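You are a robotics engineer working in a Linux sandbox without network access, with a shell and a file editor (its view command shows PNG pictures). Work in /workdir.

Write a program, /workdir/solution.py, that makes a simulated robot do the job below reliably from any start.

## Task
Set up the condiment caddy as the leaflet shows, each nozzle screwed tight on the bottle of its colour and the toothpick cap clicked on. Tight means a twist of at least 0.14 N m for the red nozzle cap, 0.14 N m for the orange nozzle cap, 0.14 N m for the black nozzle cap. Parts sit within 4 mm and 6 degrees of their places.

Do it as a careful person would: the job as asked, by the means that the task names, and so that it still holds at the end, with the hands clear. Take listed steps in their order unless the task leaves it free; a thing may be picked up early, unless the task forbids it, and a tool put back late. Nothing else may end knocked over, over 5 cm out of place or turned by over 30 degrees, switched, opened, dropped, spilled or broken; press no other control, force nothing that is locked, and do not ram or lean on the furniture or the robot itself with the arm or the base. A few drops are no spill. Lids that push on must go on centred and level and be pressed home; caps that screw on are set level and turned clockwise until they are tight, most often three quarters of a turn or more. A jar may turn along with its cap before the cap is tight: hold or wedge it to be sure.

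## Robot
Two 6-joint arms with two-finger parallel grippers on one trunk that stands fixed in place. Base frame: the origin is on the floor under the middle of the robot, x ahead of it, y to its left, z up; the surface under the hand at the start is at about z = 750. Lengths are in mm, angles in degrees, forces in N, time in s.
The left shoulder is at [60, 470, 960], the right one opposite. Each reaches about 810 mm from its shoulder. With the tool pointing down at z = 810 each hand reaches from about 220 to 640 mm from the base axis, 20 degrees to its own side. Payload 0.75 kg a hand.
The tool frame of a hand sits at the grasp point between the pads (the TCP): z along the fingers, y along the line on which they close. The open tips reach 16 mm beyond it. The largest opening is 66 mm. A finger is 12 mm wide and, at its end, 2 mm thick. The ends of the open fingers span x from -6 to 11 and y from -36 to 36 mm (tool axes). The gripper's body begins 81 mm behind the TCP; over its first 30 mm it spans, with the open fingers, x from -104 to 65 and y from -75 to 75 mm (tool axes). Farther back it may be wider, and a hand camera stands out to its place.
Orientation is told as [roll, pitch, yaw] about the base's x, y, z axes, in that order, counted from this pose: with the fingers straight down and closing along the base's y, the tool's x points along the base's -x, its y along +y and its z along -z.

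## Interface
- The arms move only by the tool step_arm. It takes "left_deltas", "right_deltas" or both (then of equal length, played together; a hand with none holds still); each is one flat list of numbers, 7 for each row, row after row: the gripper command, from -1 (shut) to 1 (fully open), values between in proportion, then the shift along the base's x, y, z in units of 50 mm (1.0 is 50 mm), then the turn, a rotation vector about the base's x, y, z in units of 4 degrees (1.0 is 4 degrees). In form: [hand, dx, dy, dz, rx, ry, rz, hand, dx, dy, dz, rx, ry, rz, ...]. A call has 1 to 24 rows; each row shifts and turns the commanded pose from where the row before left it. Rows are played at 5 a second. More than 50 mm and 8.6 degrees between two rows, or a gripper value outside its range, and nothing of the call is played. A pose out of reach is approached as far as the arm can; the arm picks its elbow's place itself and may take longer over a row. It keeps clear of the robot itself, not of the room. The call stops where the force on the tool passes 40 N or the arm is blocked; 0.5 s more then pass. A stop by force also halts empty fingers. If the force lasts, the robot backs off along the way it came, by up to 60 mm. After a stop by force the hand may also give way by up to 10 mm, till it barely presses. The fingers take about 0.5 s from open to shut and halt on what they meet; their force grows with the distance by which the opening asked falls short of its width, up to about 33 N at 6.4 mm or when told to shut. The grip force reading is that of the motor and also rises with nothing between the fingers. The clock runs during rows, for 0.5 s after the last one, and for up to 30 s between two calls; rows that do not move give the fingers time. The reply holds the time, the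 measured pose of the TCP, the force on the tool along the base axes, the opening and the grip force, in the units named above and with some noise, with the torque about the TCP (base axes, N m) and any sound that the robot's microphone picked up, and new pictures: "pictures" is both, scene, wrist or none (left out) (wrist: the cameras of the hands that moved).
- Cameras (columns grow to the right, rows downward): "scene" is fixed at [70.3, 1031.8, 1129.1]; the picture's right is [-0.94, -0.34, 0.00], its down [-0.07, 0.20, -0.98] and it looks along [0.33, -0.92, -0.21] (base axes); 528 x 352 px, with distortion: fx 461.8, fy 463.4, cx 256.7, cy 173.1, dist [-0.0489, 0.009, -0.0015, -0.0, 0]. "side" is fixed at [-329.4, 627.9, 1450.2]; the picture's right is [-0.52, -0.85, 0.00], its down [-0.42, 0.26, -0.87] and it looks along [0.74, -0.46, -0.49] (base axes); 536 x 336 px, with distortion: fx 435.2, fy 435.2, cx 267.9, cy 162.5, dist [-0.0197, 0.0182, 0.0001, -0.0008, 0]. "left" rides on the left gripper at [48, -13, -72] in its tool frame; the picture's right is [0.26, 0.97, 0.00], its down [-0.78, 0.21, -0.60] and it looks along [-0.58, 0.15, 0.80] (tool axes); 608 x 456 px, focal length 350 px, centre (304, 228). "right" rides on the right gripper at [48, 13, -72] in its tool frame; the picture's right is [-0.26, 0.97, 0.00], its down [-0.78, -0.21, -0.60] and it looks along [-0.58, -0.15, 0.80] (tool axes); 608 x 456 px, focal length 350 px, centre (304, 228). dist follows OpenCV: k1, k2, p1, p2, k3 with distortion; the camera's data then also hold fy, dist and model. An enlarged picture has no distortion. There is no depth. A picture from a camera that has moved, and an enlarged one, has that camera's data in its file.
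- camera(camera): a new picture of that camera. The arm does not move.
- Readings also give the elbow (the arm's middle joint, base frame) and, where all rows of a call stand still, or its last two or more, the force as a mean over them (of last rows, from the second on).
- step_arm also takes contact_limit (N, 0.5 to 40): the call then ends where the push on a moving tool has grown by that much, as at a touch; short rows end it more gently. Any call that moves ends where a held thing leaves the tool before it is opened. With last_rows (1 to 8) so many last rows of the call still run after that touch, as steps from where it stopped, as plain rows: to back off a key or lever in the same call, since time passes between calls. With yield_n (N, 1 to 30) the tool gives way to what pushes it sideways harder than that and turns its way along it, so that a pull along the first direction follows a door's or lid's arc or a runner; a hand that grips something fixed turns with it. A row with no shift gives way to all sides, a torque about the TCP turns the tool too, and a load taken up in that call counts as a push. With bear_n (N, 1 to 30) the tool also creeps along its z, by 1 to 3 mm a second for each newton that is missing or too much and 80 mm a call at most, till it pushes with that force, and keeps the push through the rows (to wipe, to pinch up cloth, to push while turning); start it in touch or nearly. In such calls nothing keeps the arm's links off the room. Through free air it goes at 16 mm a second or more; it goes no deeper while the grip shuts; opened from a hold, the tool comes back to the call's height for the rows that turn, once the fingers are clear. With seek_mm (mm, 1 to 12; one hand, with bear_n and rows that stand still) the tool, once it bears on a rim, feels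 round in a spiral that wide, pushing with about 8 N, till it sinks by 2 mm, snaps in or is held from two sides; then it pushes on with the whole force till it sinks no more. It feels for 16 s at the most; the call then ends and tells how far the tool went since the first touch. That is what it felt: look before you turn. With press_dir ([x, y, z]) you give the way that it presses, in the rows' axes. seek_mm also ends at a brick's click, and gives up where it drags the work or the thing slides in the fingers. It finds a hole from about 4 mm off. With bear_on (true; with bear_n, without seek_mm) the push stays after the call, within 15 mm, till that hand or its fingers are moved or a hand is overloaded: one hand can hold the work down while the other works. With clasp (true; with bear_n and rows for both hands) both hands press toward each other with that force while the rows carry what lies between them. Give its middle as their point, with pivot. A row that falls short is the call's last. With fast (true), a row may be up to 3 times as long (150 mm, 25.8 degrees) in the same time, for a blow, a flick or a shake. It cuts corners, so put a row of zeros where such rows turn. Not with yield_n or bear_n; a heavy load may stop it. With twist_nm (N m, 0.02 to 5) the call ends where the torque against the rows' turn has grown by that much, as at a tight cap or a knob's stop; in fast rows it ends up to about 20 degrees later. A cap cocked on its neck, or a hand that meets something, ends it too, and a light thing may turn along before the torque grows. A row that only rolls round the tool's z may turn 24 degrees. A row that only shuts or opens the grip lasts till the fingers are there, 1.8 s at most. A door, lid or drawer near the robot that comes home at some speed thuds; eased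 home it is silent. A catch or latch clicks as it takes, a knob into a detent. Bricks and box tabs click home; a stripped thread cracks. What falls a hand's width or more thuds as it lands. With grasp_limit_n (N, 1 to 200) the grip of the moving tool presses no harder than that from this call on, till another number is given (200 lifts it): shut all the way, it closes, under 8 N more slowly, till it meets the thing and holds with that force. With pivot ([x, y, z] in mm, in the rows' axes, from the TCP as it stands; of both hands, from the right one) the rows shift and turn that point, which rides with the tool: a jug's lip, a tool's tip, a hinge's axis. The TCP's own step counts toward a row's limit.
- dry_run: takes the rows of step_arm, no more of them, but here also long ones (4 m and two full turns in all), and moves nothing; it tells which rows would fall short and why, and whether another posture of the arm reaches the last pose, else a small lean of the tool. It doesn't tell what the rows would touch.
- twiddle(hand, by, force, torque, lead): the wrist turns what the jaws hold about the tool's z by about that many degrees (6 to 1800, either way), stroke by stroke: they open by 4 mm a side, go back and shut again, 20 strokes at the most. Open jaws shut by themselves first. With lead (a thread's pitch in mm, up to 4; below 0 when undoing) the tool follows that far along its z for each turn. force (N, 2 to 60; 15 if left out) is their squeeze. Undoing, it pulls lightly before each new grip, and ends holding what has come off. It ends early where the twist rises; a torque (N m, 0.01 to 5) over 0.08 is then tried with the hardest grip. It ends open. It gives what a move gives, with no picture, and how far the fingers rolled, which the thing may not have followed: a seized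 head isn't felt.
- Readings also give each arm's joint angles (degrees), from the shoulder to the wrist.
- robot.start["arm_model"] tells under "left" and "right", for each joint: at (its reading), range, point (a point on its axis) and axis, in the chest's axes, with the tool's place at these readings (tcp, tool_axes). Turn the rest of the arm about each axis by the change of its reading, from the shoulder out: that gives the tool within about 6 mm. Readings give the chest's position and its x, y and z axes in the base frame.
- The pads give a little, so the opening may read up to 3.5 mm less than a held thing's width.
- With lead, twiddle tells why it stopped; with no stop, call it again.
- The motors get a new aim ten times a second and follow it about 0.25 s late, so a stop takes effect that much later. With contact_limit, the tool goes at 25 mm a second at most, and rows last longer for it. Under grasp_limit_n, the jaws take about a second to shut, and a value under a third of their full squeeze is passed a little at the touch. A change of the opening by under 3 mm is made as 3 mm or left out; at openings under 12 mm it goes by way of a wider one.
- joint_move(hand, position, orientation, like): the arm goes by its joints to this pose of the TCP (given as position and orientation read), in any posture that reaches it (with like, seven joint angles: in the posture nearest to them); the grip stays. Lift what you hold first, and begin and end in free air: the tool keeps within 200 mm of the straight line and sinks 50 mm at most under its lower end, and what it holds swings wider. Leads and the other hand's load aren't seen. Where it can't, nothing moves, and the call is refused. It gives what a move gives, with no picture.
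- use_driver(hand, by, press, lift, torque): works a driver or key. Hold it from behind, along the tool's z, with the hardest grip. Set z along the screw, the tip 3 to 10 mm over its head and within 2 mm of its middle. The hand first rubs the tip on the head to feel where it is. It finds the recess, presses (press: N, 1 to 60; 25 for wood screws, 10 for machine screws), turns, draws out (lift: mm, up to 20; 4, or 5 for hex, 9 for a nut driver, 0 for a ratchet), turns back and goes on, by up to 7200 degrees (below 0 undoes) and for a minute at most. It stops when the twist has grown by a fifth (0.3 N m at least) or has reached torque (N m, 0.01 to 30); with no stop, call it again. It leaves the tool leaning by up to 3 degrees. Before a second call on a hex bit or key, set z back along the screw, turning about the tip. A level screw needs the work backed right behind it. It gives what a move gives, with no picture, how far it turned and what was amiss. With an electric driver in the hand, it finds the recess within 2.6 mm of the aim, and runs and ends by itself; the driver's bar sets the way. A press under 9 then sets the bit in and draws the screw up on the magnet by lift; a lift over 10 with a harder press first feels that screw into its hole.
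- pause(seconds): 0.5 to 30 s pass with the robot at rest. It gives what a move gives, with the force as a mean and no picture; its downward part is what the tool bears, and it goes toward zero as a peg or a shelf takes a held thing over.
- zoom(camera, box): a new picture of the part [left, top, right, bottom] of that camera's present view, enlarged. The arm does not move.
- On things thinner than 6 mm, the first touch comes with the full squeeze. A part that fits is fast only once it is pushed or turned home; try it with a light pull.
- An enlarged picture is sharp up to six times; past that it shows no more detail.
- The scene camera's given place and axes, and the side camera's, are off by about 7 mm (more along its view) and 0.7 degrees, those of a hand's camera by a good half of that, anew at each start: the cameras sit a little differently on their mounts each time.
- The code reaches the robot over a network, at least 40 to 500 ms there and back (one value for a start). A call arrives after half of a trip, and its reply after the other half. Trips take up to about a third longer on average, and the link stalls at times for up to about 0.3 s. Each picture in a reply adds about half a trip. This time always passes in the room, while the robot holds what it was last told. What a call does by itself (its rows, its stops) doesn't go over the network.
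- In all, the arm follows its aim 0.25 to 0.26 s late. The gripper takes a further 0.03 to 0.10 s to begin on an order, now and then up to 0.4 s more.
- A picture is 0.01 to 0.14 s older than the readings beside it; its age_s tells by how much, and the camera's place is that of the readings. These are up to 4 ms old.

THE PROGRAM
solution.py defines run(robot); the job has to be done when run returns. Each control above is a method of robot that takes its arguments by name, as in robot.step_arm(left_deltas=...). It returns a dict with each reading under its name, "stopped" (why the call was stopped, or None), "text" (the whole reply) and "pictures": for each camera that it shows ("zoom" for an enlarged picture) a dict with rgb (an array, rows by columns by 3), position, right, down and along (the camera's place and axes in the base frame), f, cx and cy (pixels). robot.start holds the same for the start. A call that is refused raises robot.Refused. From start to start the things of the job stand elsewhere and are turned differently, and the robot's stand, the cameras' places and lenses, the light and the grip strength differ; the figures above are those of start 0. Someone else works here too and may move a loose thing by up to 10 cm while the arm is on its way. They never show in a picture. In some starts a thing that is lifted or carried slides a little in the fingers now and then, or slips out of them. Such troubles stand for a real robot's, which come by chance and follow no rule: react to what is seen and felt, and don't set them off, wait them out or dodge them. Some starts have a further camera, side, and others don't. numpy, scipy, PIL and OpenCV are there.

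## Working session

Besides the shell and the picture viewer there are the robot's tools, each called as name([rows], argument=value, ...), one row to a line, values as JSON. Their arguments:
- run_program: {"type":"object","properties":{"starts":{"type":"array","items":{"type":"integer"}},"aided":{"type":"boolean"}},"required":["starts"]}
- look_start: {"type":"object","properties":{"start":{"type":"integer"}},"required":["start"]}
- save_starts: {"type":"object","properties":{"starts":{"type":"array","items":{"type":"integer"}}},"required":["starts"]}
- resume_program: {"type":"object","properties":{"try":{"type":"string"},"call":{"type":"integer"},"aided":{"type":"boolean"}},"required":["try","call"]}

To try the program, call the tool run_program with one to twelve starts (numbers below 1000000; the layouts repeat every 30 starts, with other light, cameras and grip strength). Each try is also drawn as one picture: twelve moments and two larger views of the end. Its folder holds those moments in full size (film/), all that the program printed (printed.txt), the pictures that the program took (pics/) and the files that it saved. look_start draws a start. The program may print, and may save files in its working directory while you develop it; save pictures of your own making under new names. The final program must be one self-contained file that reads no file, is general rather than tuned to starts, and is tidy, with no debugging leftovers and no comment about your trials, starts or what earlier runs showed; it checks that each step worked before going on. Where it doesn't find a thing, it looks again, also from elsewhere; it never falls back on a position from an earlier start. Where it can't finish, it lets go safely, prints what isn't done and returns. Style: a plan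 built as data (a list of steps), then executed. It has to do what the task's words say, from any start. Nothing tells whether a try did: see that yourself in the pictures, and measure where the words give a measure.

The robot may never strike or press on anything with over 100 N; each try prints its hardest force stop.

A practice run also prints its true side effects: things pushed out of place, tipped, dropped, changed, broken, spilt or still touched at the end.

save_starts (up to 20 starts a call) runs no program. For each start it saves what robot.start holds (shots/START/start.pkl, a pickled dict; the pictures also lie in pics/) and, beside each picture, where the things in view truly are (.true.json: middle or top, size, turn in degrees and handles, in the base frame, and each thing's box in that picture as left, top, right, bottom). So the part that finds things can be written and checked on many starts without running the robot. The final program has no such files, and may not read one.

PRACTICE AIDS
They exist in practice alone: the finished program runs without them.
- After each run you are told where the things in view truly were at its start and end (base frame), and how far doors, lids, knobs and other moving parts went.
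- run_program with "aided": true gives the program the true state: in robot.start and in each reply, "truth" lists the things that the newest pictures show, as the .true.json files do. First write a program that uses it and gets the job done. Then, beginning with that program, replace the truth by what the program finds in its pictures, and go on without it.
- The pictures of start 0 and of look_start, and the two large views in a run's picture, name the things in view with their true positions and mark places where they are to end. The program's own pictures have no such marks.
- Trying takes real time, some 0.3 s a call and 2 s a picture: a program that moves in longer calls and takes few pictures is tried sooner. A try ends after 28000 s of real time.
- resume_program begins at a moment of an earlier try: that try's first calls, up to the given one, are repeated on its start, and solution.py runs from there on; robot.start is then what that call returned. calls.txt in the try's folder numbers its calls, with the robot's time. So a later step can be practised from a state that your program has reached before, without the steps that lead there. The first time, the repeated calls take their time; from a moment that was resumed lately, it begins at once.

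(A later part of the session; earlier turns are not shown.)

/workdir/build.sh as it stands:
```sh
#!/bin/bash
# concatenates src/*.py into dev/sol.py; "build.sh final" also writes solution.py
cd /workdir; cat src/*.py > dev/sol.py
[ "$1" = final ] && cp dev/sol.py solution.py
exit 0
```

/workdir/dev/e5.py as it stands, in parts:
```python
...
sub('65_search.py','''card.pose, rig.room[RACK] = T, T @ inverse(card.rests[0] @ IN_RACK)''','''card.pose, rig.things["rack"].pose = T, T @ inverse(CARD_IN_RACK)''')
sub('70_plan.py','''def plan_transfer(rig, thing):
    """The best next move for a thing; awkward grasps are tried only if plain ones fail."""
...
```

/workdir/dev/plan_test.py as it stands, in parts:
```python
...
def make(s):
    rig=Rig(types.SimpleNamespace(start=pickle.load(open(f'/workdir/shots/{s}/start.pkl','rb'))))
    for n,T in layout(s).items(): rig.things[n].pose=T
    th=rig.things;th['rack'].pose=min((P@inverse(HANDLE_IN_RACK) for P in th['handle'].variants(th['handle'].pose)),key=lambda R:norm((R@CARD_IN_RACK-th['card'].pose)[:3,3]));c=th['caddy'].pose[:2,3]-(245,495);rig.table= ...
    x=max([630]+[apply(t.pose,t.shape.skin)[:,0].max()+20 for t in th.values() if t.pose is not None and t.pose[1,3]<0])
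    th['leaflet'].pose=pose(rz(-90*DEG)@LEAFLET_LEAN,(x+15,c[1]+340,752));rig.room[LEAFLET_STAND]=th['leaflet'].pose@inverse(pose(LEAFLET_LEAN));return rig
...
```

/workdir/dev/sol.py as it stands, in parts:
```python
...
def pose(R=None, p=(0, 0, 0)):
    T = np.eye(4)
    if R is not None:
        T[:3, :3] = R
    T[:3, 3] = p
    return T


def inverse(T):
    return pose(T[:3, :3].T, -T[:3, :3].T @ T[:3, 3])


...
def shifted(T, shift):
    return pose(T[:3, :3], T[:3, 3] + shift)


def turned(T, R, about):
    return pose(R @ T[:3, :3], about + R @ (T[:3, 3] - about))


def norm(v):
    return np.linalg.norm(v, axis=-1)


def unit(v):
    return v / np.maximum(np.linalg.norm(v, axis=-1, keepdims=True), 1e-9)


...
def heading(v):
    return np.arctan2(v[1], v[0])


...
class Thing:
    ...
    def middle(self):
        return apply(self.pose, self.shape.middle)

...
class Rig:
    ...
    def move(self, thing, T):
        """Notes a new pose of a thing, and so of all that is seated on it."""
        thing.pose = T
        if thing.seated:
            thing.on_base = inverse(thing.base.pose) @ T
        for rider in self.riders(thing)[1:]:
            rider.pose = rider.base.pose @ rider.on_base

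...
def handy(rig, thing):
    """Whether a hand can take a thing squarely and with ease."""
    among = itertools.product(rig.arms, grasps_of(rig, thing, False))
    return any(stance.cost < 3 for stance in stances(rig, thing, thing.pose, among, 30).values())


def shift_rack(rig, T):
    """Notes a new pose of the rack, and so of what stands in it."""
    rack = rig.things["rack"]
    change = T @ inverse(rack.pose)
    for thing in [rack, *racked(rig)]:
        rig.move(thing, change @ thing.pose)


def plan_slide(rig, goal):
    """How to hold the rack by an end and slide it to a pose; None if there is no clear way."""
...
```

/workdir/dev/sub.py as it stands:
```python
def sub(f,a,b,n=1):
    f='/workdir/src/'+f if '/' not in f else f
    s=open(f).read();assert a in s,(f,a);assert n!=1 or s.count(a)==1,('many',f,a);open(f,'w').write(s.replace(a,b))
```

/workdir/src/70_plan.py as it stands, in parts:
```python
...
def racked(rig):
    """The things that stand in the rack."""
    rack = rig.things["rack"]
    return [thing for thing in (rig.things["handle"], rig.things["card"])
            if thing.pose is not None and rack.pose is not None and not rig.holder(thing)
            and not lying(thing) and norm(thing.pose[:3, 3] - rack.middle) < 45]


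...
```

```bash
cd /workdir; cat src/40_edges.py src/45_find.py src/60_calibrate.py
```

```text
# ---------------------------------------------------------------- fitting shapes to pictures

def unhidden(points, eye, placed, shrink=1.5):
    """Which points an eye sees past some shapes."""
    seen = np.ones(len(points), bool)
    for shape, T in placed:
        back = inverse(T)
        seen &= ~shape.hides(apply(back, points), apply(back, eye), shrink)
    return seen


class View:
    """A picture with its camera's pose and the things that stand in front of the camera."""

    def __init__(self, picture, camera, screens=(), gain=1.0):
        self.rgb = picture["rgb"]
        self.gain = gain
        self.image = cv2.GaussianBlur(self.rgb.astype(np.float32), (0, 0), 0.7)
        self.focal = picture["f"]
        self.centre = np.array([picture["cx"], picture["cy"]]) - 0.5
        self.size = np.array(self.rgb.shape[1::-1])
        self.camera = camera
        self.screens = list(screens)

    def project(self, points):
        """Pixels and depths of points in the base frame."""
        local = (points - self.camera[:3, 3]) @ self.camera[:3, :3]
        depth = local[..., 2]
        return self.centre + self.focal * local[..., :2] / np.maximum(depth, 1)[..., None], depth

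    def inside(self, pixels, margin=3):
        return ((pixels > margin) & (pixels < self.size - 1 - margin)).all(axis=-1)

    def clear(self, points, others=()):
        """Which points neither the hand nor the other things hide."""
        return unhidden(points, self.camera[:3, 3], [*self.screens, *others], -0.8)

    def blanked(self, mask, placed):
        for shape, T in placed:
            for solid in shape.solids:
                pixels, depth = self.project(apply(T, solid))
                if depth.max() > 20:
                    outline = cv2.convexHull(np.clip(pixels, -9000, 9000).astype(np.int32))
                    cv2.fillConvexPoly(mask, outline, 0)
                    cv2.polylines(mask, [outline], True, 0, 6)
        return mask

    def window(self):
        """Ones where the picture shows more than the hand's own fingers."""
        return self.blanked(np.pad(np.ones(self.size[::-1] - 4, np.uint8), 2), self.screens)

    def without(self, placed):
        """The same view with known things left out of its window."""
        view = copy.copy(self)
        view.window = self.blanked(self.window.copy(), placed)
        return view

    def lines(self):
        """From 0 to 1: how clearly a thin bright line runs by each pixel."""
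        light = np.log(self.image[..., 2] + 20)
        ridge = cv2.dilate(cv2.morphologyEx(light, cv2.MORPH_TOPHAT, np.ones((7, 7))), np.ones((3, 3)))
        return ridge ** 2 / (ridge ** 2 + 0.06)

    def greens(self):
        """The same view showing only what is green, without its grooves and glints."""
        red, green, blue = cv2.split(self.image * np.float32(self.gain))
        share = np.clip((green - red - np.maximum(blue - green, 0)) / (green + 20) / 0.12 - 0.35, 0, 1)
        view = copy.copy(self)
        view.image = cv2.merge([cv2.GaussianBlur(
            60 + 40 * cv2.morphologyEx(share, cv2.MORPH_CLOSE, np.ones((9, 9))), (0, 0), 0.7)] * 3)
        return view

    def colours(self, points, image=None):
        """The colours at a grid of points, and which of these are in view."""
        pixels, depth = self.project(points)
        seen = (lookup(self.window, pixels) > 0) & (depth > 20)
        return lookup(self.image, pixels) * self.gain if image is None else lookup(image, pixels), seen


def lookup(image, pixels):
    pixels = pixels.astype(np.float32)
    return cv2.remap(image, pixels[..., 0], pixels[..., 1], cv2.INTER_LINEAR,
                     borderMode=cv2.BORDER_REPLICATE)


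@dataclass
class Contour:
    """The lines of a shape that a view should show, as points."""
    points: np.ndarray
    pixels: np.ndarray
    across: np.ndarray
    slope: np.ndarray
    weight: np.ndarray
    outer: np.ndarray


def contour(view, shape, T, others=(), most=350):
    eye = apply(inverse(T), view.camera[:3, 3])
    rays = unit(eye - shape.points)
    left, right = (shape.left * rays).sum(1), (shape.right * rays).sum(1)
    outer = left * right < 0
    index = np.flatnonzero(outer | (shape.sharp & (left > 0.08) & (right > 0.08)))
    pixels, depth = view.project(apply(T, shape.points[index]))
    index = index[view.inside(pixels) & (depth > 20)]
    index = index[~shape.hides(shape.points[index], eye, 0.15)]
    index = index[view.clear(apply(T, shape.points[index]), others)]
    thinning = max(1.0, len(index) / most)
    index = index[np.arange(0, len(index) - 0.5, thinning).astype(int)]
    points = apply(T, shape.points[index])
    pixels, depth = view.project(points)
    step = view.project(points + 0.01 * shape.tangents[index] @ T[:3, :3].T)[0] - pixels
    across = unit(step[:, ::-1] * [-1, 1])
    sideways = -(across * (pixels - view.centre)).sum(1)
    gradient = np.c_[across * view.focal, sideways] / depth[:, None] @ view.camera[:3, :3].T
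    slope = np.c_[gradient, np.cross(points - apply(T, shape.middle), gradient)]
    weight = np.minimum(1, 100 * norm(step) * thinning / 5)
    return Contour(shape.points[index], pixels, across, slope, weight, outer[index])


def edges_across(view, lines, reach, count=6):
    """Offsets and strengths of the clearest edges that run beside each point of a contour."""
    offsets = np.arange(-reach - 1.5, reach + 1.6, 0.5)
    along = lines.across[:, None, ::-1] * [-1, 1]
    grid = lines.pixels[:, None] + offsets[None, :, None] * lines.across[:, None]
    before, middle, after = (lookup(view.image, grid + s * along) for s in (-1.3, 0, 1.3))
    values = (before + middle + after) / 3
    change = values[:, 2:] - values[:, :-2]
    size = np.sqrt((change ** 2).sum(2) + 3 * change.var(axis=2) * 3)
    lengthwise = norm(after - before)[:, 1:-1] / 2.6
    light = values[:, 1:-1].mean(2) + 40
    a, b, c = size[:, :-2], size[:, 1:-1], size[:, 2:]
    contrast = np.maximum(b - 1.5 * lengthwise[:, 1:-1], 0) / light[:, 1:-1]
    strength = contrast ** 2 / (contrast ** 2 + 0.07 ** 2) * (1 + np.minimum(contrast, 0.3)) / 1.3
    strength *= (b > a) & (b >= c) & view.inside(grid[:, 2:-2], 1)
    place = offsets[2:-2] + 0.25 * (a - c) / np.minimum(a - 2 * b + c, -1e-6)
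    best = np.argsort(-strength, axis=1)[:, :count]
    return np.take_along_axis(place, best, 1), np.take_along_axis(strength, best, 1)


@dataclass
class Fit:
    """support: the share of the expected lines that was found; amount: how much was expected."""
    pose: np.ndarray
    support: float = 0.0
    amount: float = 0.0
    information: np.ndarray = field(default_factory=lambda: np.zeros((6, 6)))


def freedom(xy, z=0.0, lean=0.0, yaw=0.0):
    """How far a pose may be off: shifts and turns along the base's axes."""
    return np.diag([xy, xy, z, lean, lean, yaw])


def search(slope, weight, places, strengths, rounds=6, count=500):
    """The change of pose, in units of its spread, that puts most lines on edges."""
    size = slope.shape[1]
    crowd = np.vstack([np.zeros(size), RANDOM.normal(size=(count, size))])
    reach = norm(slope)
    for level in range(rounds):
        scale = 0.35 * 0.6 ** level
        width = np.maximum(scale * reach, 0.8)[:, None]
        ticks = np.linspace(-1, 1, 161) * (3 * reach[:, None] + 3)
        table = (strengths[:, None] * np.exp(
            -0.5 * ((ticks[..., None] - places[:, None]) / width[..., None]) ** 2)).max(axis=2)
        column = np.clip(np.rint(80 + 80 * (crowd @ slope.T) / ticks[:, -1]), 0, 160).astype(int)
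        score = table[np.arange(len(slope)), column] @ weight / weight.sum()
        order = np.argsort(0.004 * (crowd ** 2).sum(1) - score)
        best = crowd[order[:40]]
        parents = best[RANDOM.integers(40, size=count)]
        spread = scale * RANDOM.uniform(0.2, 1.2, (count, 1))
        crowd = np.vstack([best, parents + spread * RANDOM.normal(size=(count, size))])
    return crowd[0]


def fit(views, shape, T, spread, others=(), passes=(1.0, 0.25, 0.0, 0.0), blur=0.25, worth=np.inf):
    """Moves a shape, within the given spread, until its lines lie on the pictures' edges.

    worth: as how many independent measurements a picture counts at the most
    """
    views = [*views, *(view.greens for view in views if shape is BUNDLE)]
    spread = spread[:, norm(spread.T) > 0]
    total, result = np.zeros(spread.shape[1]), Fit(T)
    for share in passes:
        found = [(view, contour(view, shape, T, others)) for view in views]
        found = [(view, lines) for view, lines in found if len(lines.weight) > 5]
        if not found:
            return Fit(T)
        slope = np.vstack([lines.slope for _, lines in found])
        weight = np.concatenate([lines.weight * np.where(lines.outer, 1, 0.6) for _, lines in found])
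        moved = slope @ spread
        reach = np.clip(np.ceil(2.5 * share * np.percentile(norm(moved), 80)), 4, 60)
        places, strengths = (np.vstack(part) for part in
                             zip(*[edges_across(view, lines, reach) for view, lines in found]))
        change = np.zeros_like(total)
        if share:
            change = share * search(moved * share, weight, places, strengths)
        noise = np.hypot(0.45, blur * norm(slope[:, :3]))
        for width in (2.5, 1.8, 1.3, 1.0, 1.0):
            miss = (places - (moved @ change)[:, None]) / noise[:, None]
            match = strengths * np.exp(-0.5 * (miss / (1.3 * width)) ** 2)
            k = match.argmax(axis=1)[:, None]
            match, miss = (np.take_along_axis(x, k, 1)[:, 0] for x in (match, miss))
            trust = weight * match / noise ** 2 * min(1, worth * len(found) / weight.sum())
            change += np.linalg.solve(moved.T @ (moved * trust[:, None]) + np.eye(len(total)),
                                      moved.T @ (trust * miss * noise) - total - change)
        total += change
        step = spread @ change
        T = shifted(turned(T, rot(step[3:]), apply(T, shape.middle)), step[:3])
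        result = Fit(T, weight @ match / weight.sum(), weight.sum(),
                     slope.T @ (slope * trust[:, None]))
    return result


# ---------------------------------------------------------------- finding things

TABLE_COLOUR = np.array([125, 95, 66])
COLOURS = {  # in shade, in bright light, and how closely the hue keeps to that
    "wood": ((88, 59, 33), (200, 160, 155), 0.08), "beech": ((160, 117, 62), (220, 184, 134), 0.06),
    "pale": ((135, 130, 100), (255, 255, 245), 0.07), "grey": ((34, 31, 27), (218, 222, 223), 0.06),
    "relish": ((70, 84, 28), (125, 140, 90), 0.09), "teal": ((37, 67, 52), (116, 196, 160), 0.13),
    "green": ((17, 40, 19), (97, 167, 108), 0.16), "sky": ((53, 62, 66), (173, 217, 242), 0.09),
    "blue": ((24, 31, 53), (89, 139, 236), 0.18), "brown": ((32, 20, 14), (130, 62, 24), 0.065),
    "red": ((54, 8, 1), (243, 91, 75), 0.17), "orange": ((73, 28, 1), (255, 160, 66), 0.18),
    "black": ((17, 9, 4), (50, 46, 44), 0.1), "paper": ((110, 98, 76), (200, 204, 215), 0.05)}
CELL = 4.0
TABLE_SIZE = np.array([700, 1004])


def likeness(rgb, colour):
    """From 0 to 1: how well balanced pixels match a colour, in whatever light."""
    dark, bright, hue = COLOURS[colour]
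    axes = np.float32([[1 / hue, 0, 1.6], [-1 / hue, -1 / hue, 1.6], [0, 1 / hue, 1.6]])
    dark, bright, shade = (np.log(np.float32(x) + 8) @ axes for x in (dark, bright, rgb))
    shade, track = shade - dark, bright - dark
    shade -= np.clip(shade @ track / (track @ track), 0, 1)[..., None] * track
    return np.exp(-np.einsum("...i,...i", shade, shade) / 4)


def vote(views, points, colour, others=None):
    """The share of the views that show a colour at each of a grid of points, and their number."""
    total, count = np.zeros(points.shape[:2]), np.zeros(points.shape[:2])
    for view in views:
        rgb, seen = view.colours(points, view.lines if colour == "line" else None)
        if others is not None:
            seen &= view.clear(points[0], others)
        total[seen] += rgb[seen] if colour == "line" else likeness(rgb[seen], colour)
        count += seen
    return total / (count + 0.6), count


def table_grid(low, high, z=0.0):
    xs, ys = (np.arange(a, b, CELL) for a, b in zip(low, high))
    return np.stack([*np.meshgrid(xs, ys), np.full((len(ys), len(xs)), TABLE + z)], -1)


def outskirts(thing, T):
    """Points on the table around a thing."""
    points = apply(T, thing.shape.corners)
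    points = points[points[:, 2] < points[:, 2].min() + 45]
    ways = ring(0, 1)[::6] @ rz(heading(T[:3, 0])).T
    return (points[(points @ ways.T).argmax(axis=0)] + 16 * ways) * (1 - UP)


def proposals(views, thing, rests, area, allowed, count=12):
    """The poses on the table at which the views best show a thing's colours."""
    grid, found = table_grid(*area), []

    @functools.cache
    def layer(colour, z):
        return np.float32(vote(views, grid + z * UP, colour)[0])

    def share(colour, points):
        return sum(cv2.warpAffine(
            layer(colour, 6 * round(z / 6)), np.array([[1, 0, -x / CELL], [0, 1, -y / CELL]]),
            grid.shape[1::-1], flags=cv2.INTER_NEAREST) for x, y, z in points) / len(points)

    for rest in rests:
        period = thing.period if rest[2, 2] > 0.99 else 2 * np.pi
        step = np.clip(12 / thing.shape.radius, 4 * DEG, 15 * DEG)
        yaws = np.arange(-35 * DEG, 35 * DEG, step) if thing.shape is LEAFLET else np.arange(0, period or step, step)
        for yaw in yaws:
            T = pose(rz(yaw)) @ rest
            around = outskirts(thing, T)
            score = allowed * np.sqrt(share("wood", around))
            for colour, points in thing.paint.items():
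                points = apply(T, points)
                contrast = share(colour, points) - 0.6 * share(colour, around + np.median(points[:, 2]) * UP)
                score *= np.maximum(contrast, 0.01) ** (1 / len(thing.paint))
            for _ in range(3):
                _, peak, _, (column, row) = cv2.minMaxLoc(score)
                found.append((peak, shifted(T, grid[row, column])))
                cv2.circle(score, (column, row), 6, 0, -1)
    chosen = []
    for peak, T in sorted(found, key=lambda item: -item[0]):
        ends = apply(T, [thing.shape.low, thing.shape.high] if thing.period else
                     [thing.shape.low * UP, thing.shape.high * UP])
        if len(chosen) < count and peak > 0.4 * (chosen[0][0] if chosen else 0.1) and all(
                norm(ends - old).max() > 0.35 * thing.shape.radius for _, _, old in chosen):
            chosen.append((peak, T, ends))
    return [T for _, T, _ in chosen]


def painted(views, thing, T, others):
    """How well the views show a thing's colours at a pose, and what share of it they can see."""
    votes = [vote(views, apply(T, points)[None], colour, others) for colour, points in thing.paint.items()]
    return (np.mean([(share * (count + 0.6)).sum() / (count.sum() + 0.5) for share, count in votes]),
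            np.mean([count.mean() for _, count in votes]))


def clearest(views, thing, T, others, count):
    """The views that show most of a thing, from different sides."""
    points, chosen = apply(T, thing.shape.skin), []
    merit = {}
    for view in views:
        pixels, depth = view.project(points)
        seen = view.inside(pixels) & (depth > 20)
        if seen.any():
            merit[view] = view.clear(points[seen], others).sum() / np.sqrt(depth[seen].mean())
    while merit and len(chosen) < count:
        chosen.append(max(merit, key=merit.get))
        del merit[chosen[-1]]
        for view in merit:
            apart = angle(*(v.camera[:3, 3] - points.mean(axis=0) for v in (view, chosen[-1])))
            merit[view] *= min(1, 0.6 + apart)
    return chosen


def loose(thing, T, xy, yaw):
    """The freedom of a thing that rests on something level."""
    return freedom(xy, 0, 0, yaw if thing.period or abs(T[2, 2]) < 0.99 else 0)


def best_supported(rig, views, thing, poses, reach=5.0):
    """The pose, near one of these, that the views bear out best, with its merit from 0 to 1."""
    others, best = rig.placed([thing]), (0.0, None)
    for T in poses:
        spread = loose(thing, T, reach, np.clip(2 * reach / thing.shape.radius, 3 * DEG, 18 * DEG))
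        found = fit(clearest(views, thing, T, others, 4), thing.shape, T, spread, others, blur=0.6)
        merit = found.support * np.sqrt(painted(views, thing, found.pose, others)[0])
        best = max(best, (merit, found.pose), key=lambda item: item[0])
        if merit > 0.5:
            break
    return best


def detect(rig, views, thing, rests, area=None):
    """Searches the table, or a part of it, for a thing."""
    area = rig.table if area is None else area
    grid = table_grid(*area)
    cells = grid.reshape(-1, 3)
    known = Obstacles([(shape, T) for shape, T in [*rig.room.items(), *rig.placed([thing])]
                       if shape is not RACK or thing.topple is not None])
    allowed = (rig.inside_table(cells) > 0) & (known.gaps(cells + 14 * UP, floor=False) > 8)
    unexplained = [view.without(rig.placed([thing])) for view in views]
    poses = proposals(unexplained, thing, rests, area, np.float32(allowed).reshape(grid.shape[:2]))
    return best_supported(rig, views, thing, poses, max(5, thing.shape.radius / 18))


def table_corners(views):
    """The near right and the far left corner of the table."""
    grid = table_grid((120, -720), (700, 620))

    def edges(axis):
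        total, count, step = 0, 0, 2.5 * np.eye(3)[axis]
        for view in views:
            (a, seen), (b, _) = view.colours(grid + step), view.colours(grid - step)
            change = norm(cv2.blur(np.log((a + 8) / (b + 8)), (15, 1) if axis else (1, 15)))
            total, count = total + seen * change ** 2 / (change ** 2 + 0.04), count + seen
        return cv2.blur(total / (count + 0.5), (1, 3) if axis else (3, 1))

    width = round(TABLE_SIZE[1] / CELL)
    sides = edges(1)[:, 25:].mean(axis=1)
    rows = np.arange(width) + (sides[:-width] + sides[width:]).argmax()
    wood = vote(views, grid[rows], "wood")[0].mean(axis=0)
    front = edges(0)[rows].mean(axis=0) + np.convolve(wood, np.repeat([1, 0, -1], [12, 1, 12]) / 20, "same")
    corner = grid[rows[0], 12 + front[12:70].argmax(), :2]
    return corner, corner + TABLE_SIZE
# ---------------------------------------------------------------- calibrating on the caddy

ERROR_SPREAD = np.r_[np.array([1.5, 1.5, 2, 3, 3, 3]) * DEG, [3] * 3, [0.4 * DEG] * 3,
                     [3] * 3, [0.8 * DEG] * 3]


def tool_axes(azimuth, tilt, lean=0.0, spin=0.0):
    """The tool pointing down, then tipped outward along an azimuth."""
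    return rz(azimuth) @ ry(-tilt) @ rx(lean) @ TOOL_DOWN @ rz(spin)


def aimed(arm, target, distance, axes):
    """Joint angles that show a point a little above the middle of the hand's picture."""
    ray = axes @ arm.mount[:3, :3] @ unit(np.array([0, -0.18, 1]))
    return arm.joints(pose(axes, target - distance * ray - axes @ arm.mount[:3, 3]))


def viewpoints(rig, arm, target, distances, count, wide=1.0, room=30):
    """Random clear postures from which the hand's camera is turned to a point."""
    obstacles, found = rig.obstacles(arm), []
    outward = heading(target - arm.shoulder)
    for _ in range(count * 15):
        axes = tool_axes(outward + wide * RANDOM.uniform(-60, 60) * DEG,
                         RANDOM.uniform(-35, 35) * DEG, wide * RANDOM.uniform(-25, 25) * DEG)
        q = aimed(arm, target, RANDOM.uniform(*distances), axes)
        if q is not None and rig.gap(arm, q, obstacles, None, arm.load, arm.hold) > room:
            found.append(q)
            if len(found) == count:
                break
    return found


def park(rig, arm):
    """Moves an arm out of the other's way."""
    place = arm.shoulder + [270, -30 * arm.side, 110]
    q = arm.joints(pose(tool_axes(0, 0), place))
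    if abs(q - arm.aim).max() > 2 * DEG:
        rig.travel(arm, q, 0)


def caddy_candidates(view):
    """Poses at which the picture shows dark pockets in a bright top, laid out as the caddy's."""
    cell, half = 3.0, 56
    xs, ys = np.arange(120, 860, cell), np.arange(-520, 320, cell)
    plane = np.stack([*np.meshgrid(xs, ys), np.full((len(ys), len(xs)), TABLE + CADDY_TOP)], -1)
    light = np.log(lookup(view.image, view.project(plane)[0])[..., :2].sum(2) + 20)
    detail = np.clip(light - cv2.GaussianBlur(light, (0, 0), 6), -0.25, 0.25)
    drawn = np.zeros((2 * half + 1,) * 2, np.float32)
    for x, y, *size in [(0, 0, 135, 80, 0), *POCKETS.values()]:
        corners = ring(0, *size, x=x, y=y)[:, :2] / cell + half
        cv2.fillPoly(drawn, [(corners * 8).astype(np.int32)], float(size[0] == 135), shift=3)
    drawn -= cv2.GaussianBlur(drawn, (0, 0), 4)
    found = []
    for yaw, scale in itertools.product(range(0, 360, 5), (0.94, 1, 1.06)):
        turn = cv2.getRotationMatrix2D((half, half), -yaw, scale)
        match = cv2.matchTemplate(detail, cv2.warpAffine(drawn, turn, drawn.shape), cv2.TM_CCORR)
        _, score, _, (column, row) = cv2.minMaxLoc(match)
        top = plane[row + half, column + half]
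        top = top + (top - view.camera[:3, 3]) * (1 / scale - 1)
        found.append((score / scale, pose(rz(yaw * DEG), top - CADDY_TOP * UP)))
    return [T for _, T in sorted(found, key=lambda item: -item[0])[:5]]


def sight_caddy(view, guess, spread):
    """The caddy's pose as one picture alone shows it."""
    best = fit([view], CADDY, guess, spread) if guess is not None else Fit(None)
    if best.support < 0.5:
        best = max([best] + [fit([view], CADDY, T, freedom(5, 9, 2.5 * DEG, 2.5 * DEG))
                             for T in caddy_candidates(view)], key=lambda found: found.support)
    if best.support > 0.25:
        best = fit([view], CADDY, best.pose, freedom(3, 4, DEG, DEG), passes=(0.4, 0, 0), blur=0)
    return best


def adjust(rig, sightings, state):
    """Finds the caddy's place and both arms' errors from what the cameras saw of the caddy."""
    spread = np.r_[500, 500, 10, ERROR_SPREAD, ERROR_SPREAD]

    def adopt(x):
        rig.things["caddy"].pose = pose(rz(x[2]), (x[0], x[1], TABLE))
        for arm, errors in zip(rig.arms, x[3:].reshape(2, -1)):
            arm.set_errors(errors)

    def residuals(scaled):
        adopt(scaled * spread)
        caddy, out = rig.things["caddy"].pose, [scaled]
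        for arm, q, seen, weights in sightings:
            T = arm.tool(q) @ arm.mount @ seen
            miss = weights @ np.r_[apply(T, CADDY.middle) - apply(caddy, CADDY.middle),
                                   rotvec(T[:3, :3] @ caddy[:3, :3].T)]
            out.append(miss / (1 + miss @ miss / 30) ** 0.25)
        return np.concatenate(out)

    state = least_squares(residuals, state / spread, max_nfev=12).x * spread
    adopt(state)
    return state


def calibrate(rig, count=8):
    """Looks at the caddy from many sides with each hand; returns the views."""
    caddy, sightings, shots, state = rig.things["caddy"], [], [], None
    floor = np.diag([0.25] * 3 + [0.05 * DEG] * 3) ** 2
    for arm in rig.arms[::-1]:
        park(rig, rig.other(arm))
        used = []
        for _ in range(2 * count):
            if caddy.pose is None:
                target = np.array([490, -100, TABLE]) + RANDOM.normal(0, 8, 3) * len(shots) * (1 - UP)
                choices = viewpoints(rig, arm, target, (400, 460), 20, 0.4)
                q = max(choices, key=lambda q: -(arm.tool(q) @ arm.mount)[2, 2])
            else:
                choices = viewpoints(rig, arm, caddy.middle, (240, 400), 40, min(1, 0.4 + len(used) / 3))
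                q = max(choices, key=lambda q: min(
                    norm((q - old) * [2, 1.5, 1.5, 1, 1, 0.6]) for old in used or [-q]))
            rig.travel(arm, q, 6)
            view = rig.snap(arm)
            q = arm.joints(view.camera @ inverse(arm.mount))
            q = arm.q if q is None else q
            shots.append((arm, q, view))
            doubt = 1 / (1 + len(used))
            seen = sight_caddy(view, caddy.pose, freedom(14, 10, 2.5 * DEG, 2.5 * DEG) * doubt)
            if seen.support < 0.4:
                continue
            used.append(q)
            weights = np.linalg.cholesky(np.linalg.inv(
                4 * np.linalg.inv(seen.information + 1e-6 * np.eye(6)) + floor)).T
            sightings.append((arm, q, inverse(view.camera) @ seen.pose, weights))
            if state is None:
                state = np.r_[seen.pose[:2, 3], heading(seen.pose[:3, 0]), np.zeros(36)]
            state = adjust(rig, sightings, state)
            if len(used) == count:
                break
        if len(used) < 4:
            raise Trouble("the caddy is not to be seen")
    for arm, q, view in shots:
        view.camera, view.screens = arm.tool(q) @ arm.mount, arm.fingers(arm.tool(q), arm.opening)
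    for arm in rig.arms:
        around = [view.colours(apply(caddy.pose, ring(0, 170))[None]) for by, _, view in shots if by is arm]
        arm.gain *= TABLE_COLOUR / np.median(np.vstack([rgb[seen] for rgb, seen in around]), axis=0)
    return [view for _, _, view in shots]
```

```bash
cd /workdir/dev; cat full.py wrap.py hp.py sub.py sm.py; sed -n 1,80p plan_test.py
```

```text
from wrap import *
def whole(robot,resume=None,limit=6,only=None):
    install()
    if only: sol.PLAN=[(n,[t for t in ts if t in only]) for n,ts in sol.PLAN if set(ts)&set(only)]
    def looked(r,dt,rig):
        out=[]
        for n,t in rig.things.items():
            if t.pose is None: out.append(n+' MISSING')
            elif n in S.truth:
                e=sol.distance(t,t.pose,getattr(rig,'fix',np.eye(4))@tp(n))
                if e>4: out.append('%s off %.0f'%(n,e))
        log('LOOKED',rig.table[0],out,'%.0fs cpu'%dt);checkpoint(rig,'survey')
    def calibrated(r,dt,rig,*a):
        if 'caddy' in S.truth: rig.fix=rig.things['caddy'].pose@inverse(tp('caddy'))
        log('CALIBRATED',len(r),'%.0fs cpu'%dt,getattr(rig,'fix',np.eye(4))[:3,3].round(1),[(a.errors[:6]/DEG).round(1) for a in rig.arms])
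    hook('look_round',looked);hook('calibrate',calibrated)
    hook('free_hands',lambda r,dt,rig:checkpoint(rig,''))
    hook('best_order',lambda r,dt,rig,ts:log('ORDER',[t.name for t in r],'%.0fs'%dt))
    hook('inspect',before=lambda rig,t:log('INSPECT'))
    hook('put_away',before=lambda rig,a:log('PUT AWAY'))
    hook('take_stock',before=lambda rig:log('STOCK'))
    S.troubles=0
    def troubled(rig,e,b):
        S.troubles+=1
        if S.troubles>=limit or S.t>2400: raise RuntimeError('dev abort')
    hook('recover',before=troubled)
    hook('slide_rack',lambda r,dt,rig,g:log('SLID',(rig.things['rack'].pose-g)[:3,3].round(1),'home %.0f'%distance(rig.things['rack'],rig.things['rack'].pose,rig.things['rack'].taken_from) if rig.things['rack'].taken_from is not None else ''),before=lambda rig,g:log('SLIDE',rig.things['rack'].pose[:2,3].round(),g[:2,3].round(),round(wrap(heading(g[:3,0])-heading(rig.things['rack'].pose[:3,0]))/DEG)))
    hook('square_up',lambda r,dt,rig,a,b:log('SQUARED %.1f'%(askew(b)/DEG),rel(b)))
    if resume:
        rig=restore(robot,*resume);S.rig=rig;real=sol.Rig
        for k in('bumps','snaps'): setattr(rig,k,getattr(rig,k,0))
        sol.Rig=lambda r:rig
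    sol.run(Spy(robot))
"""development wrapper: logs calls, truth against belief, checkpoints"""
import sol,exp,pickle,time,functools,traceback,sys
from exp import *
LOG=open('log.txt','w');S=type('S',(),{})();S.n=0;S.t=0;S.truth={};S.shots=[];S.rig=None;S.depth=0;S.views=[];S.k=0;S.age={};S.held=set()
def log(*a): print('%4d %5.0f'%(S.n,S.t),' '*S.depth,*a,file=LOG,flush=True)
class Spy:
    def __init__(s,robot): s.r=robot;s.start=robot.start;s.Refused=robot.Refused;S.truth.update({NAMES.get(o['name'],o['name']):o for o in robot.start.get('truth',[])})
    def __getattr__(s,name):
        f=getattr(s.r,name)
        def g(**k):
            r=f(**k);S.n+=1;S.t=r.get('time',S.t)
            S.fresh={NAMES.get(o['name'],o['name']):o for o in r.get('truth',[])}
            if S.rig: S.held|={a.load.name for a in S.rig.arms if a.load}
            for n,o in S.fresh.items():
                p=S.truth.get(n);S.age[n]=S.n
                if p and n not in S.held and (norm(np.subtract(o['centre'],p['centre']))>(2.5 if n=='caddy' else 5) or abs(o['tilt']-p['tilt'])>6): log('MOVED',n,p['centre'],p['tilt'],'->',o['centre'],o['tilt'])
                if S.rig and n in S.rig.things and not S.rig.holder(S.rig.things[n]): S.held.discard(n)
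            S.truth.update(S.fresh)
            extra=[l for l in r['text'].split('\n') if l and not l.startswith(('left_','right_','time','chest','truth','picture','new pic','stops so far','stopped in','left joints allow','right joints allow'))]
            if r.get('stopped') or (extra and name not in('camera','zoom')) or 'heard' in r['text']: log('!!',(r.get('stopped') or '')[:110],[e[:110] for e in extra])
            return r
        return g
def tp(n): return tpose(S.truth[n]) if n in S.truth else None
def rel(t):
    A,B=tp(t.base.name),tp(t.name)
    if A is None or B is None: return ''
    L=inverse(A@t.seat)@B;return 'true off seat %s tilt %.1f yaw %.1f'%(L[:3,3].round(1),S.truth[t.name]['tilt'],wrap(heading(L[:3,0]),t.period or 2*np.pi)/DEG)
def hook(name,after=None,before=None,owner=sol):
    f=getattr(owner,name)
    def g(*a,**k):
        if before: before(*a,**k)
        t0=time.process_time();S.depth+=1
        try: r=f(*a,**k)
        except Trouble as e: S.depth-=1;log(name,'raised',e);raise
        S.depth-=1
        if after: after(r,time.process_time()-t0,*a,**k)
        return r
    setattr(owner,name,g)
def st(s): return '%s tilt %.0f z%.0f x%.0f w%.0f op %.0f at %s lean %.0f'%(s.arm.name[0].upper(),s.grasp.tilt/DEG,s.grasp.point[2],s.grasp.point[0],s.grasp.width,s.opening,s.pose[:3,3].round(),angle(s.pose[:3,2],UP)/DEG)
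def state(rig,arm):
    r=rig.reply;return 'miss %s F %s M %s op %.1f'%((arm.tool()[:3,3]-arm.tool(arm.aim)[:3,3]).round(1),r[arm.name+'_wrist_force'],r[arm.name+'_wrist_torque'],arm.opening)
def save_view(keep=0):
    while len(S.views)>keep:
        v=S.views.pop(0)
        if v.items: cv2.imwrite('v%03d.jpg'%v.k,overlay(v,v.items)[:,:,::-1],[1,88])
def install(deep=True):
    hook('plan_transfer',lambda r,dt,rig,t:log('PLAN',t.name,'%.1f'%r[0],st(r[2]),r[1],st(r[3]),'%.0fs'%dt))
    hook('plan_onward',lambda r,dt,rig,t,a:log('ONWARD',t.name,r[0],st(r[1]),'%.1f'%r[1].cost,'%.0fs'%dt))
    hook('recognise',lambda r,dt,rig,v,t,*a:log('recognise',t.name,r,r and t.middle.round(),'true',S.truth.get(t.name,{}).get('centre')) if not r or t.last_seen is not None else None)
    hook('locate',before=lambda rig,t:log('LOCATE',t.name))
    hook('recover',before=lambda rig,e,b:log('RECOVER',e,b))
    hook('check_seat',lambda r,dt,rig,v,t:log('CHECK',t.name,t.seated,np.round(np.array(misfit(t,t.base.pose,t.pose))/[1,1,DEG],1),rel(t)))
    hook('shut_on',lambda r,dt,rig,a,t,g,T:log('shut',t.name,state(rig,a)))
    hook('settle',lambda r,dt,rig,a,*x,**k:log('settled',r.round(1)),owner=sol.Rig)
    hook('wiggle',lambda r,dt,rig,a,T,x:log('wiggled',x,'h %.1f'%height_over(a,T),state(rig,a)))
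    hook('lower',lambda r,dt,rig,a,T,h,x:log('lowered',h,r,'h %.1f'%height_over(a,T),state(rig,a)))
    hook('line_up',lambda T,dt,rig,a,w,l:T is None or log('lined',np.round(np.array(misfit(a.load,T@a.hold@inverse(a.load.seat),a.load.pose))/[1,1,DEG],1),rel(a.load)))
    hook('watch',lambda r,dt,rig,a,t:log('watch',r and ((r.tool()@r.mount)[:3,3]-t.middle).round(),'%.1fs'%dt))
    hook('press_home',lambda r,dt,rig,a,p,f:log('pressed',r,state(rig,a)))
    hook('sight_cap',lambda r,dt,rig,v,t:log('cap',np.round(np.array(misfit(t,t.base.pose,t.pose))/[1,1,DEG],1),rel(t),t.shape is NOZZLE and 'bottle %.1f true %s'%(askew(t.base)/DEG,rel(t.base)[-5:])))
    hook('plan_strokes',lambda r,dt,rig,t:log('STROKES',t.name,'%.1f'%r[0],r[1] and (r[1].name,len(r[2])*10-10,round(angle(r[2][0][:3,2],-UP)/DEG)),'%.1fs'%dt))
    hook('twisted',lambda r,dt,rig,a,t,k:log('twisted %.0f'%t.turned,k and k[16:75],'M6 %.2f'%(np.array(rig.reply[a.name+'_wrist_torque'])@a.reading[:3,2]/a.reading[2,2]),state(rig,a)))
    hook('let_go',before=lambda rig,a,*o:log('let go',state(rig,a)))
    hook('play',lambda r,dt,rig,a,p,speed=80,*x,**k:log('play',speed,state(rig,a)) if speed<=25 else None,owner=sol.Rig)
    S.raw=[]
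    def sent(r,dt,rig,a,cs,**k): S.rig=rig;S.raw.append(dict(n=S.n,arm=a.name,cmd=np.array([unchain(shifted(T,-a.shoulder)) for T in cs]),q=a.q,aim=a.aim,F=rig.reply[a.name+'_wrist_force']+rig.reply[a.name+'_wrist_torque'],load=a.load and a.load.name,stop=r,bias=a.bias,sense=a.sense))
    hook('send',sent,owner=sol.Rig)
    def snapped(v,dt,rig,arm,*a): save_view(4);S.k+=1;v.items=[];v.k=S.k;S.views.append(v)
    hook('snap',snapped,owner=sol.Rig)
    ofit=sol.fit;osight=sol.sight
    def sight(rig,views,t,spread):
        last=[]
        def fit(*a,**k): last.append(ofit(*a,**k));return last[-1]
        sol.fit=fit;old=t.pose
        try: return osight(rig,views,t,spread)
        finally:
            sol.fit=ofit;f=max(last,key=lambda f:f.support);tr=S.truth.get(t.name) if S.age.get(t.name,-9)>S.n-len(views)*3 else None
            for v in views:
                if hasattr(v,'items'): v.items.append((t.shape,f.pose))
            log('v'+','.join('%03d'%getattr(v,'k',0) for v in views),t.name,' '.join('%.2f/%d'%(x.support,x.amount) for x in last),'d',(apply(f.pose,t.shape.middle)-apply(old,t.shape.middle)).round(1),(rotvec(f.pose[:3,:3]@old[:3,:3].T)/DEG).round(1),'err',tr and (apply(f.pose,t.shape.middle*UP)-apply(getattr(rig,'fix',np.eye(4)),tr['centre'])).round(1))
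    sol.sight=sight
    oload=sol.sight_load
    def sight_load(rig,views,arm):
        last=[];t=arm.load;old=t.pose
        def fit(*a,**k): last.append(ofit(*a,**k));return last[-1]
        sol.fit=fit;r=oload(rig,views,arm);sol.fit=ofit;tr=S.truth.get(t.name) if S.age.get(t.name,-9)>S.n-len(views)*3 else None
        for v in views:
            if hasattr(v,'items'): v.items.append((t.shape,t.pose))
        log('v'+','.join('%03d'%getattr(v,'k',0) for v in views),'held',t.name,r,'%.2f/%d'%(last[0].support,last[0].amount),len(last)>1 and '%.2f'%max(f.support for f in last[1:]),'d',(t.middle-apply(old,t.shape.middle)).round(1),(rotvec(t.pose[:3,:3]@old[:3,:3].T)/DEG).round(1),'err',tr and (apply(t.pose,t.shape.middle*UP)-apply(getattr(rig,'fix',np.eye(4)),tr['centre'])).round(1),'op',arm.opening)
        return r
    sol.sight_load=sight_load
def checkpoint(rig,tag):
    keep=rig.robot,rig.reply;rig.robot=None;rig.reply={k:v for k,v in rig.reply.items() if k!='pictures'}
    shapes={id(v):k for k,v in vars(sol).items() if isinstance(v,sol.Shape)}
    class P(pickle.Pickler):
        def persistent_id(s,o): return shapes.get(id(o)) if isinstance(o,sol.Shape) else None
    P(open('ck_%d.pkl'%S.n,'wb')).dump((rig,S.truth));rig.robot,rig.reply=keep;log('CHECKPOINT',tag)
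def restore(robot,run,n):
    class U(pickle.Unpickler):
        def persistent_load(s,k): return getattr(sol,k)
    rig,tr=U(open('/workdir/runs/%s/ck_%d.pkl'%(run,n),'rb')).load();S.truth=tr;rig.robot=Spy(robot);S.n=n
    new=catalogue()
    for a in rig.arms: a.straining=False
    rig.reply.setdefault('text','')
    rig.things.setdefault('rack',new['rack'])
    for k,t in rig.things.items():
        for f in vars(new[k]):
            if f not in('pose','seated','last_seen','base','fastened','confirmed','on_base','taken_from','turned') or not hasattr(t,f): setattr(t,f,getattr(new[k],f))
    return rig
def quick(robot,run):
    """reuses a stored calibration and survey"""
    from dt import prep
    rig0,views,tr=prep(run);d=pickle.load(open(f'/workdir/runs/{run}/survey.pkl','rb'))
    rig=sol.Rig(Spy(robot));rig.fix=d['caddy']@inverse(d['truth']['caddy']);rig.table=rig0.table;rig.unknown=[]
    for a,e,v in zip(rig.arms,d['errors'],(views[8],views[0])): a.set_errors(e);a.gain=v.gain
    for n,T in tr.items():
        if n!='card': rig.things[n].pose=T
    for n in('card','leaflet'): sol.recognise(rig,views,rig.things[n],rig.things[n].rests)
    return rig
def which(robot):
    p=np.array(robot.start['left_position']+robot.start['right_position'])
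    return min(RUNS,key=lambda r:norm(p-np.array((lambda s:s['left_position']+s['right_position'])(pickle.load(open('/workdir/shots/%s/start.pkl'%r.split('start')[1],'rb'))))))
def guarded(f):
    def g(robot):
        t0=time.time()
        try: f(robot)
        except Exception: log(traceback.format_exc());print(traceback.format_exc()[-90:])
        pickle.dump(getattr(S,'raw',[]),open('raw.pkl','wb'))
        save_view();print('%d calls %.0f s sim %.0f s real %.0f s cpu'%(S.n,S.t,time.time()-t0,time.process_time()))
    return g
from plan_test import *
for s in map(int,sys.argv[1:]):
    rig=make(s);th=rig.things;out=[];t0=time.time();home=th['rack'].pose
    for n,t in th.items():
        if t.grips and n not in('handle','card','chopsticks'): t.pose=shifted(t.goal,-t.sink*UP);t.seated=True;t.on_base=t.seat
    for n in ('handle','card'):
        t=th[n]
        if not handy(rig,t):
            g=nearer_rack(rig)
            if g is None: out.append('NOSLIDE')
            else:
                st=plan_slide(rig,g);out.append('slide %.0f/%.0f tilt %.0f c%.1f'%(norm(apply(g,RACK.middle)-th['rack'].middle),wrap(heading(g[:3,0])-heading(home[:3,0]))/DEG,st.grasp.tilt/DEG,st.cost));shift_rack(rig,g)
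        try:
            c,kind,a,b=plan_transfer(rig,t);out.append('%s t%d %.1f %s %.0f'%(n[0],a.grasp.tilt/DEG,a.cost,kind,c))
        except Trouble as e: out.append(n+' FAIL')
        t.pose=t.goal;t.seated=True;t.on_base=t.seat
    if th['rack'].pose is not home and norm(th['rack'].pose-home).max()>1: out.append('back %s'%bool(plan_slide(rig,home)))
    print(s,' | '.join(out),'%ds'%(time.time()-t0),flush=True)
def sub(f,a,b,n=1):
    f='/workdir/src/'+f if '/' not in f else f
    s=open(f).read();assert a in s,(f,a);assert n!=1 or s.count(a)==1,('many',f,a);open(f,'w').write(s.replace(a,b))
"""summary of a run's logs"""
import sys,re,glob
for d in sorted(glob.glob('/workdir/runs/%s_start*'%sys.argv[1]),key=lambda d:int(d.split('start')[1])):
    if len(sys.argv)>2 and d.split('start')[1] not in sys.argv[2:]: continue
    print('==',d.split('/')[-1]);L=open(d+'/log.txt').read().split('\n');last=None;n=0
    cur=None;lined=wig=0
    for l in L:
        m=re.match(r' *(\d+) +(\d+) +(.*)',l)
        if not m:
            if l: print(l[:150])
            continue
        k,t,s=m.groups()
        if s.startswith('lined'): lined+=1
        if s.startswith('wiggled'): wig+=1
        if s.startswith('CHECK '):
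            if lined>2 or wig>1 or 'False' in s: print(k,'lined',lined,'wig',wig,s[6:110])
            lined=wig=0
        if s.startswith(('MOVED','RECOVER','!!','LOCATE','PUT AWAY','STOCK','NUDGE')) and 'twist' not in s and 'snap' not in s and 'torque grew' not in s:
            key=s[:40]
            if key!=last and n<14: print(k,s[:130]);n+=1
            last=key
from exp import *
import json,re,types
def layout(s):
    txt=open('/workdir/dev/lay.txt').read().split('== ')[s+1];out={}
    for m in re.finditer(r'^\s+([a-z ]+?)\s+(\[.*?\]) (\[.*?\]) (\S+) (\d+)',txt,re.M):
        o=dict(name=m[1],centre=json.loads(m[2]),yaw=float(m[4]),tilt=float(m[5]));out[NAMES[m[1]]]=tpose(o)
    return out
def spots(rig):
    pts=np.vstack([apply(t.pose,t.shape.skin)[:,:2] for t in rig.things.values() if t.pose is not None and t.name!='leaflet']);eq=ConvexHull(pts).equations
    g=box(np.arange(200,720,10),np.arange(-560,520,10),[TABLE]);return g[(g[:,:2]@eq[:,:2].T+eq[:,2]).max(1)<-5]
def make(s):
    rig=Rig(types.SimpleNamespace(start=pickle.load(open(f'/workdir/shots/{s}/start.pkl','rb'))))
    for n,T in layout(s).items(): rig.things[n].pose=T
    th=rig.things;th['rack'].pose=min((P@inverse(HANDLE_IN_RACK) for P in th['handle'].variants(th['handle'].pose)),key=lambda R:norm((R@CARD_IN_RACK-th['card'].pose)[:3,3]));c=th['caddy'].pose[:2,3]-(245,495);rig.table=c,c+TABLE_SIZE;rig.unknown=[];rig.room[WALL]=pose(p=(0,min(-600,c[1]),0))
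    x=max([630]+[apply(t.pose,t.shape.skin)[:,0].max()+20 for t in th.values() if t.pose is not None and t.pose[1,3]<0])
    th['leaflet'].pose=pose(rz(-90*DEG)@LEAFLET_LEAN,(x+15,c[1]+340,752));rig.room[LEAFLET_STAND]=th['leaflet'].pose@inverse(pose(LEAFLET_LEAN));return rig
def far(t): return -min(norm((t.goal[:3,3]-a.shoulder)[:2]) for a in RIG.arms)
if __name__=='__main__':
  for s in map(int,sys.argv[1:]):
    RIG=rig=make(s);th=rig.things;t0=time.time();out=[]
    col=('red','orange','black')
    for group in(['pot','cup','tissue box'],['lid'],[c+' bottle' for c in col]+['jar'],[c+' nozzle' for c in col],['jar cap'],['handle'],['card'],['chopsticks']):
      for t in best_order(rig,[th[n] for n in group]):
        txt=t.name.replace('bottle','B').replace('nozzle','N').replace('orange ','o').replace('black ','k').replace('red ','r').replace('tissue box','tis').replace('chopsticks','chop')+':'
        try:
          for i in range(5):
            c,kind,a,b=plan_transfer(rig,t);txt+='%s%d%s%.0f '%(a.arm.name[0].upper(),round(a.grasp.tilt/DEG),{'seat':'=','table':'_','hands':'>'}[kind],c)
            if kind!='table':break
            t.pose=b.pose if b.pose[2,2]<.7 else pose(rz(heading(b.pose[:3,0])),[*b.pose[:2,3],750])
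          t.pose=t.goal;t.seated=True
          if 'nozzle' in t.name:
            c,arm,tools=plan_strokes(rig,t);txt+='@%s%d/%d/%.0f '%(arm.name[0].upper(),round(angle(tools[0][:3,2],-UP)/DEG),10*len(tools)-10,c);t.pose=shifted(t.goal,-6*UP)
        except Trouble as e: txt+='FAIL('+str(e)[16:21]+') ';t.pose=t.goal
        if not re.fullmatch(r'[^:]*:[LR]-?\d+=[0-3] ',txt): out.append(txt)
    print(s,'%ds'%(time.time()-t0),'|'.join(out),flush=True)
```

```bash
cd /workdir/dev; export OMP_NUM_THREADS=1; python3 - <<'E'
from sub import sub
sub('70_plan.py','''    rack = rig.things["rack"]
    change = T @ inverse(rack.pose)
    for thing in [rack, *racked(rig)]:
        rig.move(thing, change @ thing.pose)
''','''    rack = rig.things["rack"]
    for thing in racked(rig):
        thing.pose = T @ inverse(rack.pose) @ thing.pose
    rack.pose = T
''')
E
../build.sh; python3 hp.py 9 22 & python3 hp.py 3 7 14 ; wait
```

```text
3 slide 30/-20 tilt 30 c0.7 | h t50 1.8 seat 4 | c t59 1.8 seat 4 | back True 1s
7 slide 30/-40 tilt 30 c0.6 | h t50 2.1 hands 7 | c t29 1.1 hands 5 | back True 1s
14 slide 60/0 tilt 30 c0.7 | h t59 1.9 seat 5 | c t9 0.6 hands 5 | back True 1s
9 NOSLIDE | handle FAIL | c t19 0.7 hands 5 12s
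22 NOSLIDE | handle FAIL | c t50 1.5 seat 3 12s
```

```bash
cd /workdir/dev; export OMP_NUM_THREADS=1; cat > t1.py <<'E'
from plan_test import *
for s in (9,22):
    rig=make(s);th=rig.things
    for n,t in th.items():
        if t.grips and n not in('handle','card','chopsticks'): t.pose=shifted(t.goal,-t.sink*UP);t.seated=True;t.on_base=t.seat
    rack=th['rack'];start,middle=rack.pose,rack.middle
    print(s,'rack',middle.round(),round(heading(start[:3,0])/DEG),'caddy',th['caddy'].middle.round(),'chop',th['chopsticks'].middle.round(),round(heading(th['chopsticks'].pose[:3,2])/DEG),'table',rig.table, 'leaflet',th['leaflet'].pose[:3,3].round())
    inward = min(((arm.shoulder - middle) * (1 - UP) for arm in rig.arms), key=norm);print('far',norm(inward))
    for shift in (0,30,60,90,120,150):
        o=[]
        for turn in (0,-20,20,-40,40):
            goal = shifted(turned(start, rz(turn * DEG), middle), shift * unit(inward))
            shift_rack(rig, shifted(goal, -10 * unit(inward)))
            good=[handy(rig,t) for t in racked(rig)]
            shift_rack(rig,start)
            o.append('%s%s'%(''.join('Y' if g else '-' for g in good),'S' if plan_slide(rig,goal) else '.'))
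        print(shift,o)
E
python3 t1.py
```

```text
9 rack [614. 277. 760.] -12 caddy [538. -39. 767.] chop [315.  26. 763.] 92 table (array([ 293., -534.]), array([993., 470.])) leaflet [ 669. -194.  752.]
far 586.5672464468641
0 ['-Y.', '-Y.', 'YY.', 'YY.', 'YY.']
30 ['YY.', 'YY.', 'YY.', 'YY.', 'YY.']
60 ['YY.', 'YY.', 'YY.', 'YY.', 'YY.']
90 ['YY.', 'YY.', 'YY.', 'YY.', 'YY.']
120 ['YY.', 'YY.', 'YY.', 'YY.', 'YY.']
150 ['YY.', 'YY.', 'YY.', 'YY.', 'YY.']
22 rack [581. 229. 760.] -32 caddy [490. -93. 767.] chop [352.  41. 763.] 78 table (array([ 245., -588.]), array([945., 416.])) leaflet [ 685. -248.  752.]
far 573.6215850026807
0 ['-Y.', 'YY.', 'YY.', 'YY.', 'YY.']
30 ['YY.', 'YY.', 'YY.', 'YY.', 'YY.']
60 ['YY.', 'YY.', 'YY.', 'YY.', 'YY.']
90 ['YY.', 'YY.', 'YY.', 'YY.', 'YY.']
120 ['YY.', 'YY.', 'YY.', 'YY.', 'YY.']
150 ['YY.', 'YY.', 'YY.', 'YY.', 'YY.']
```

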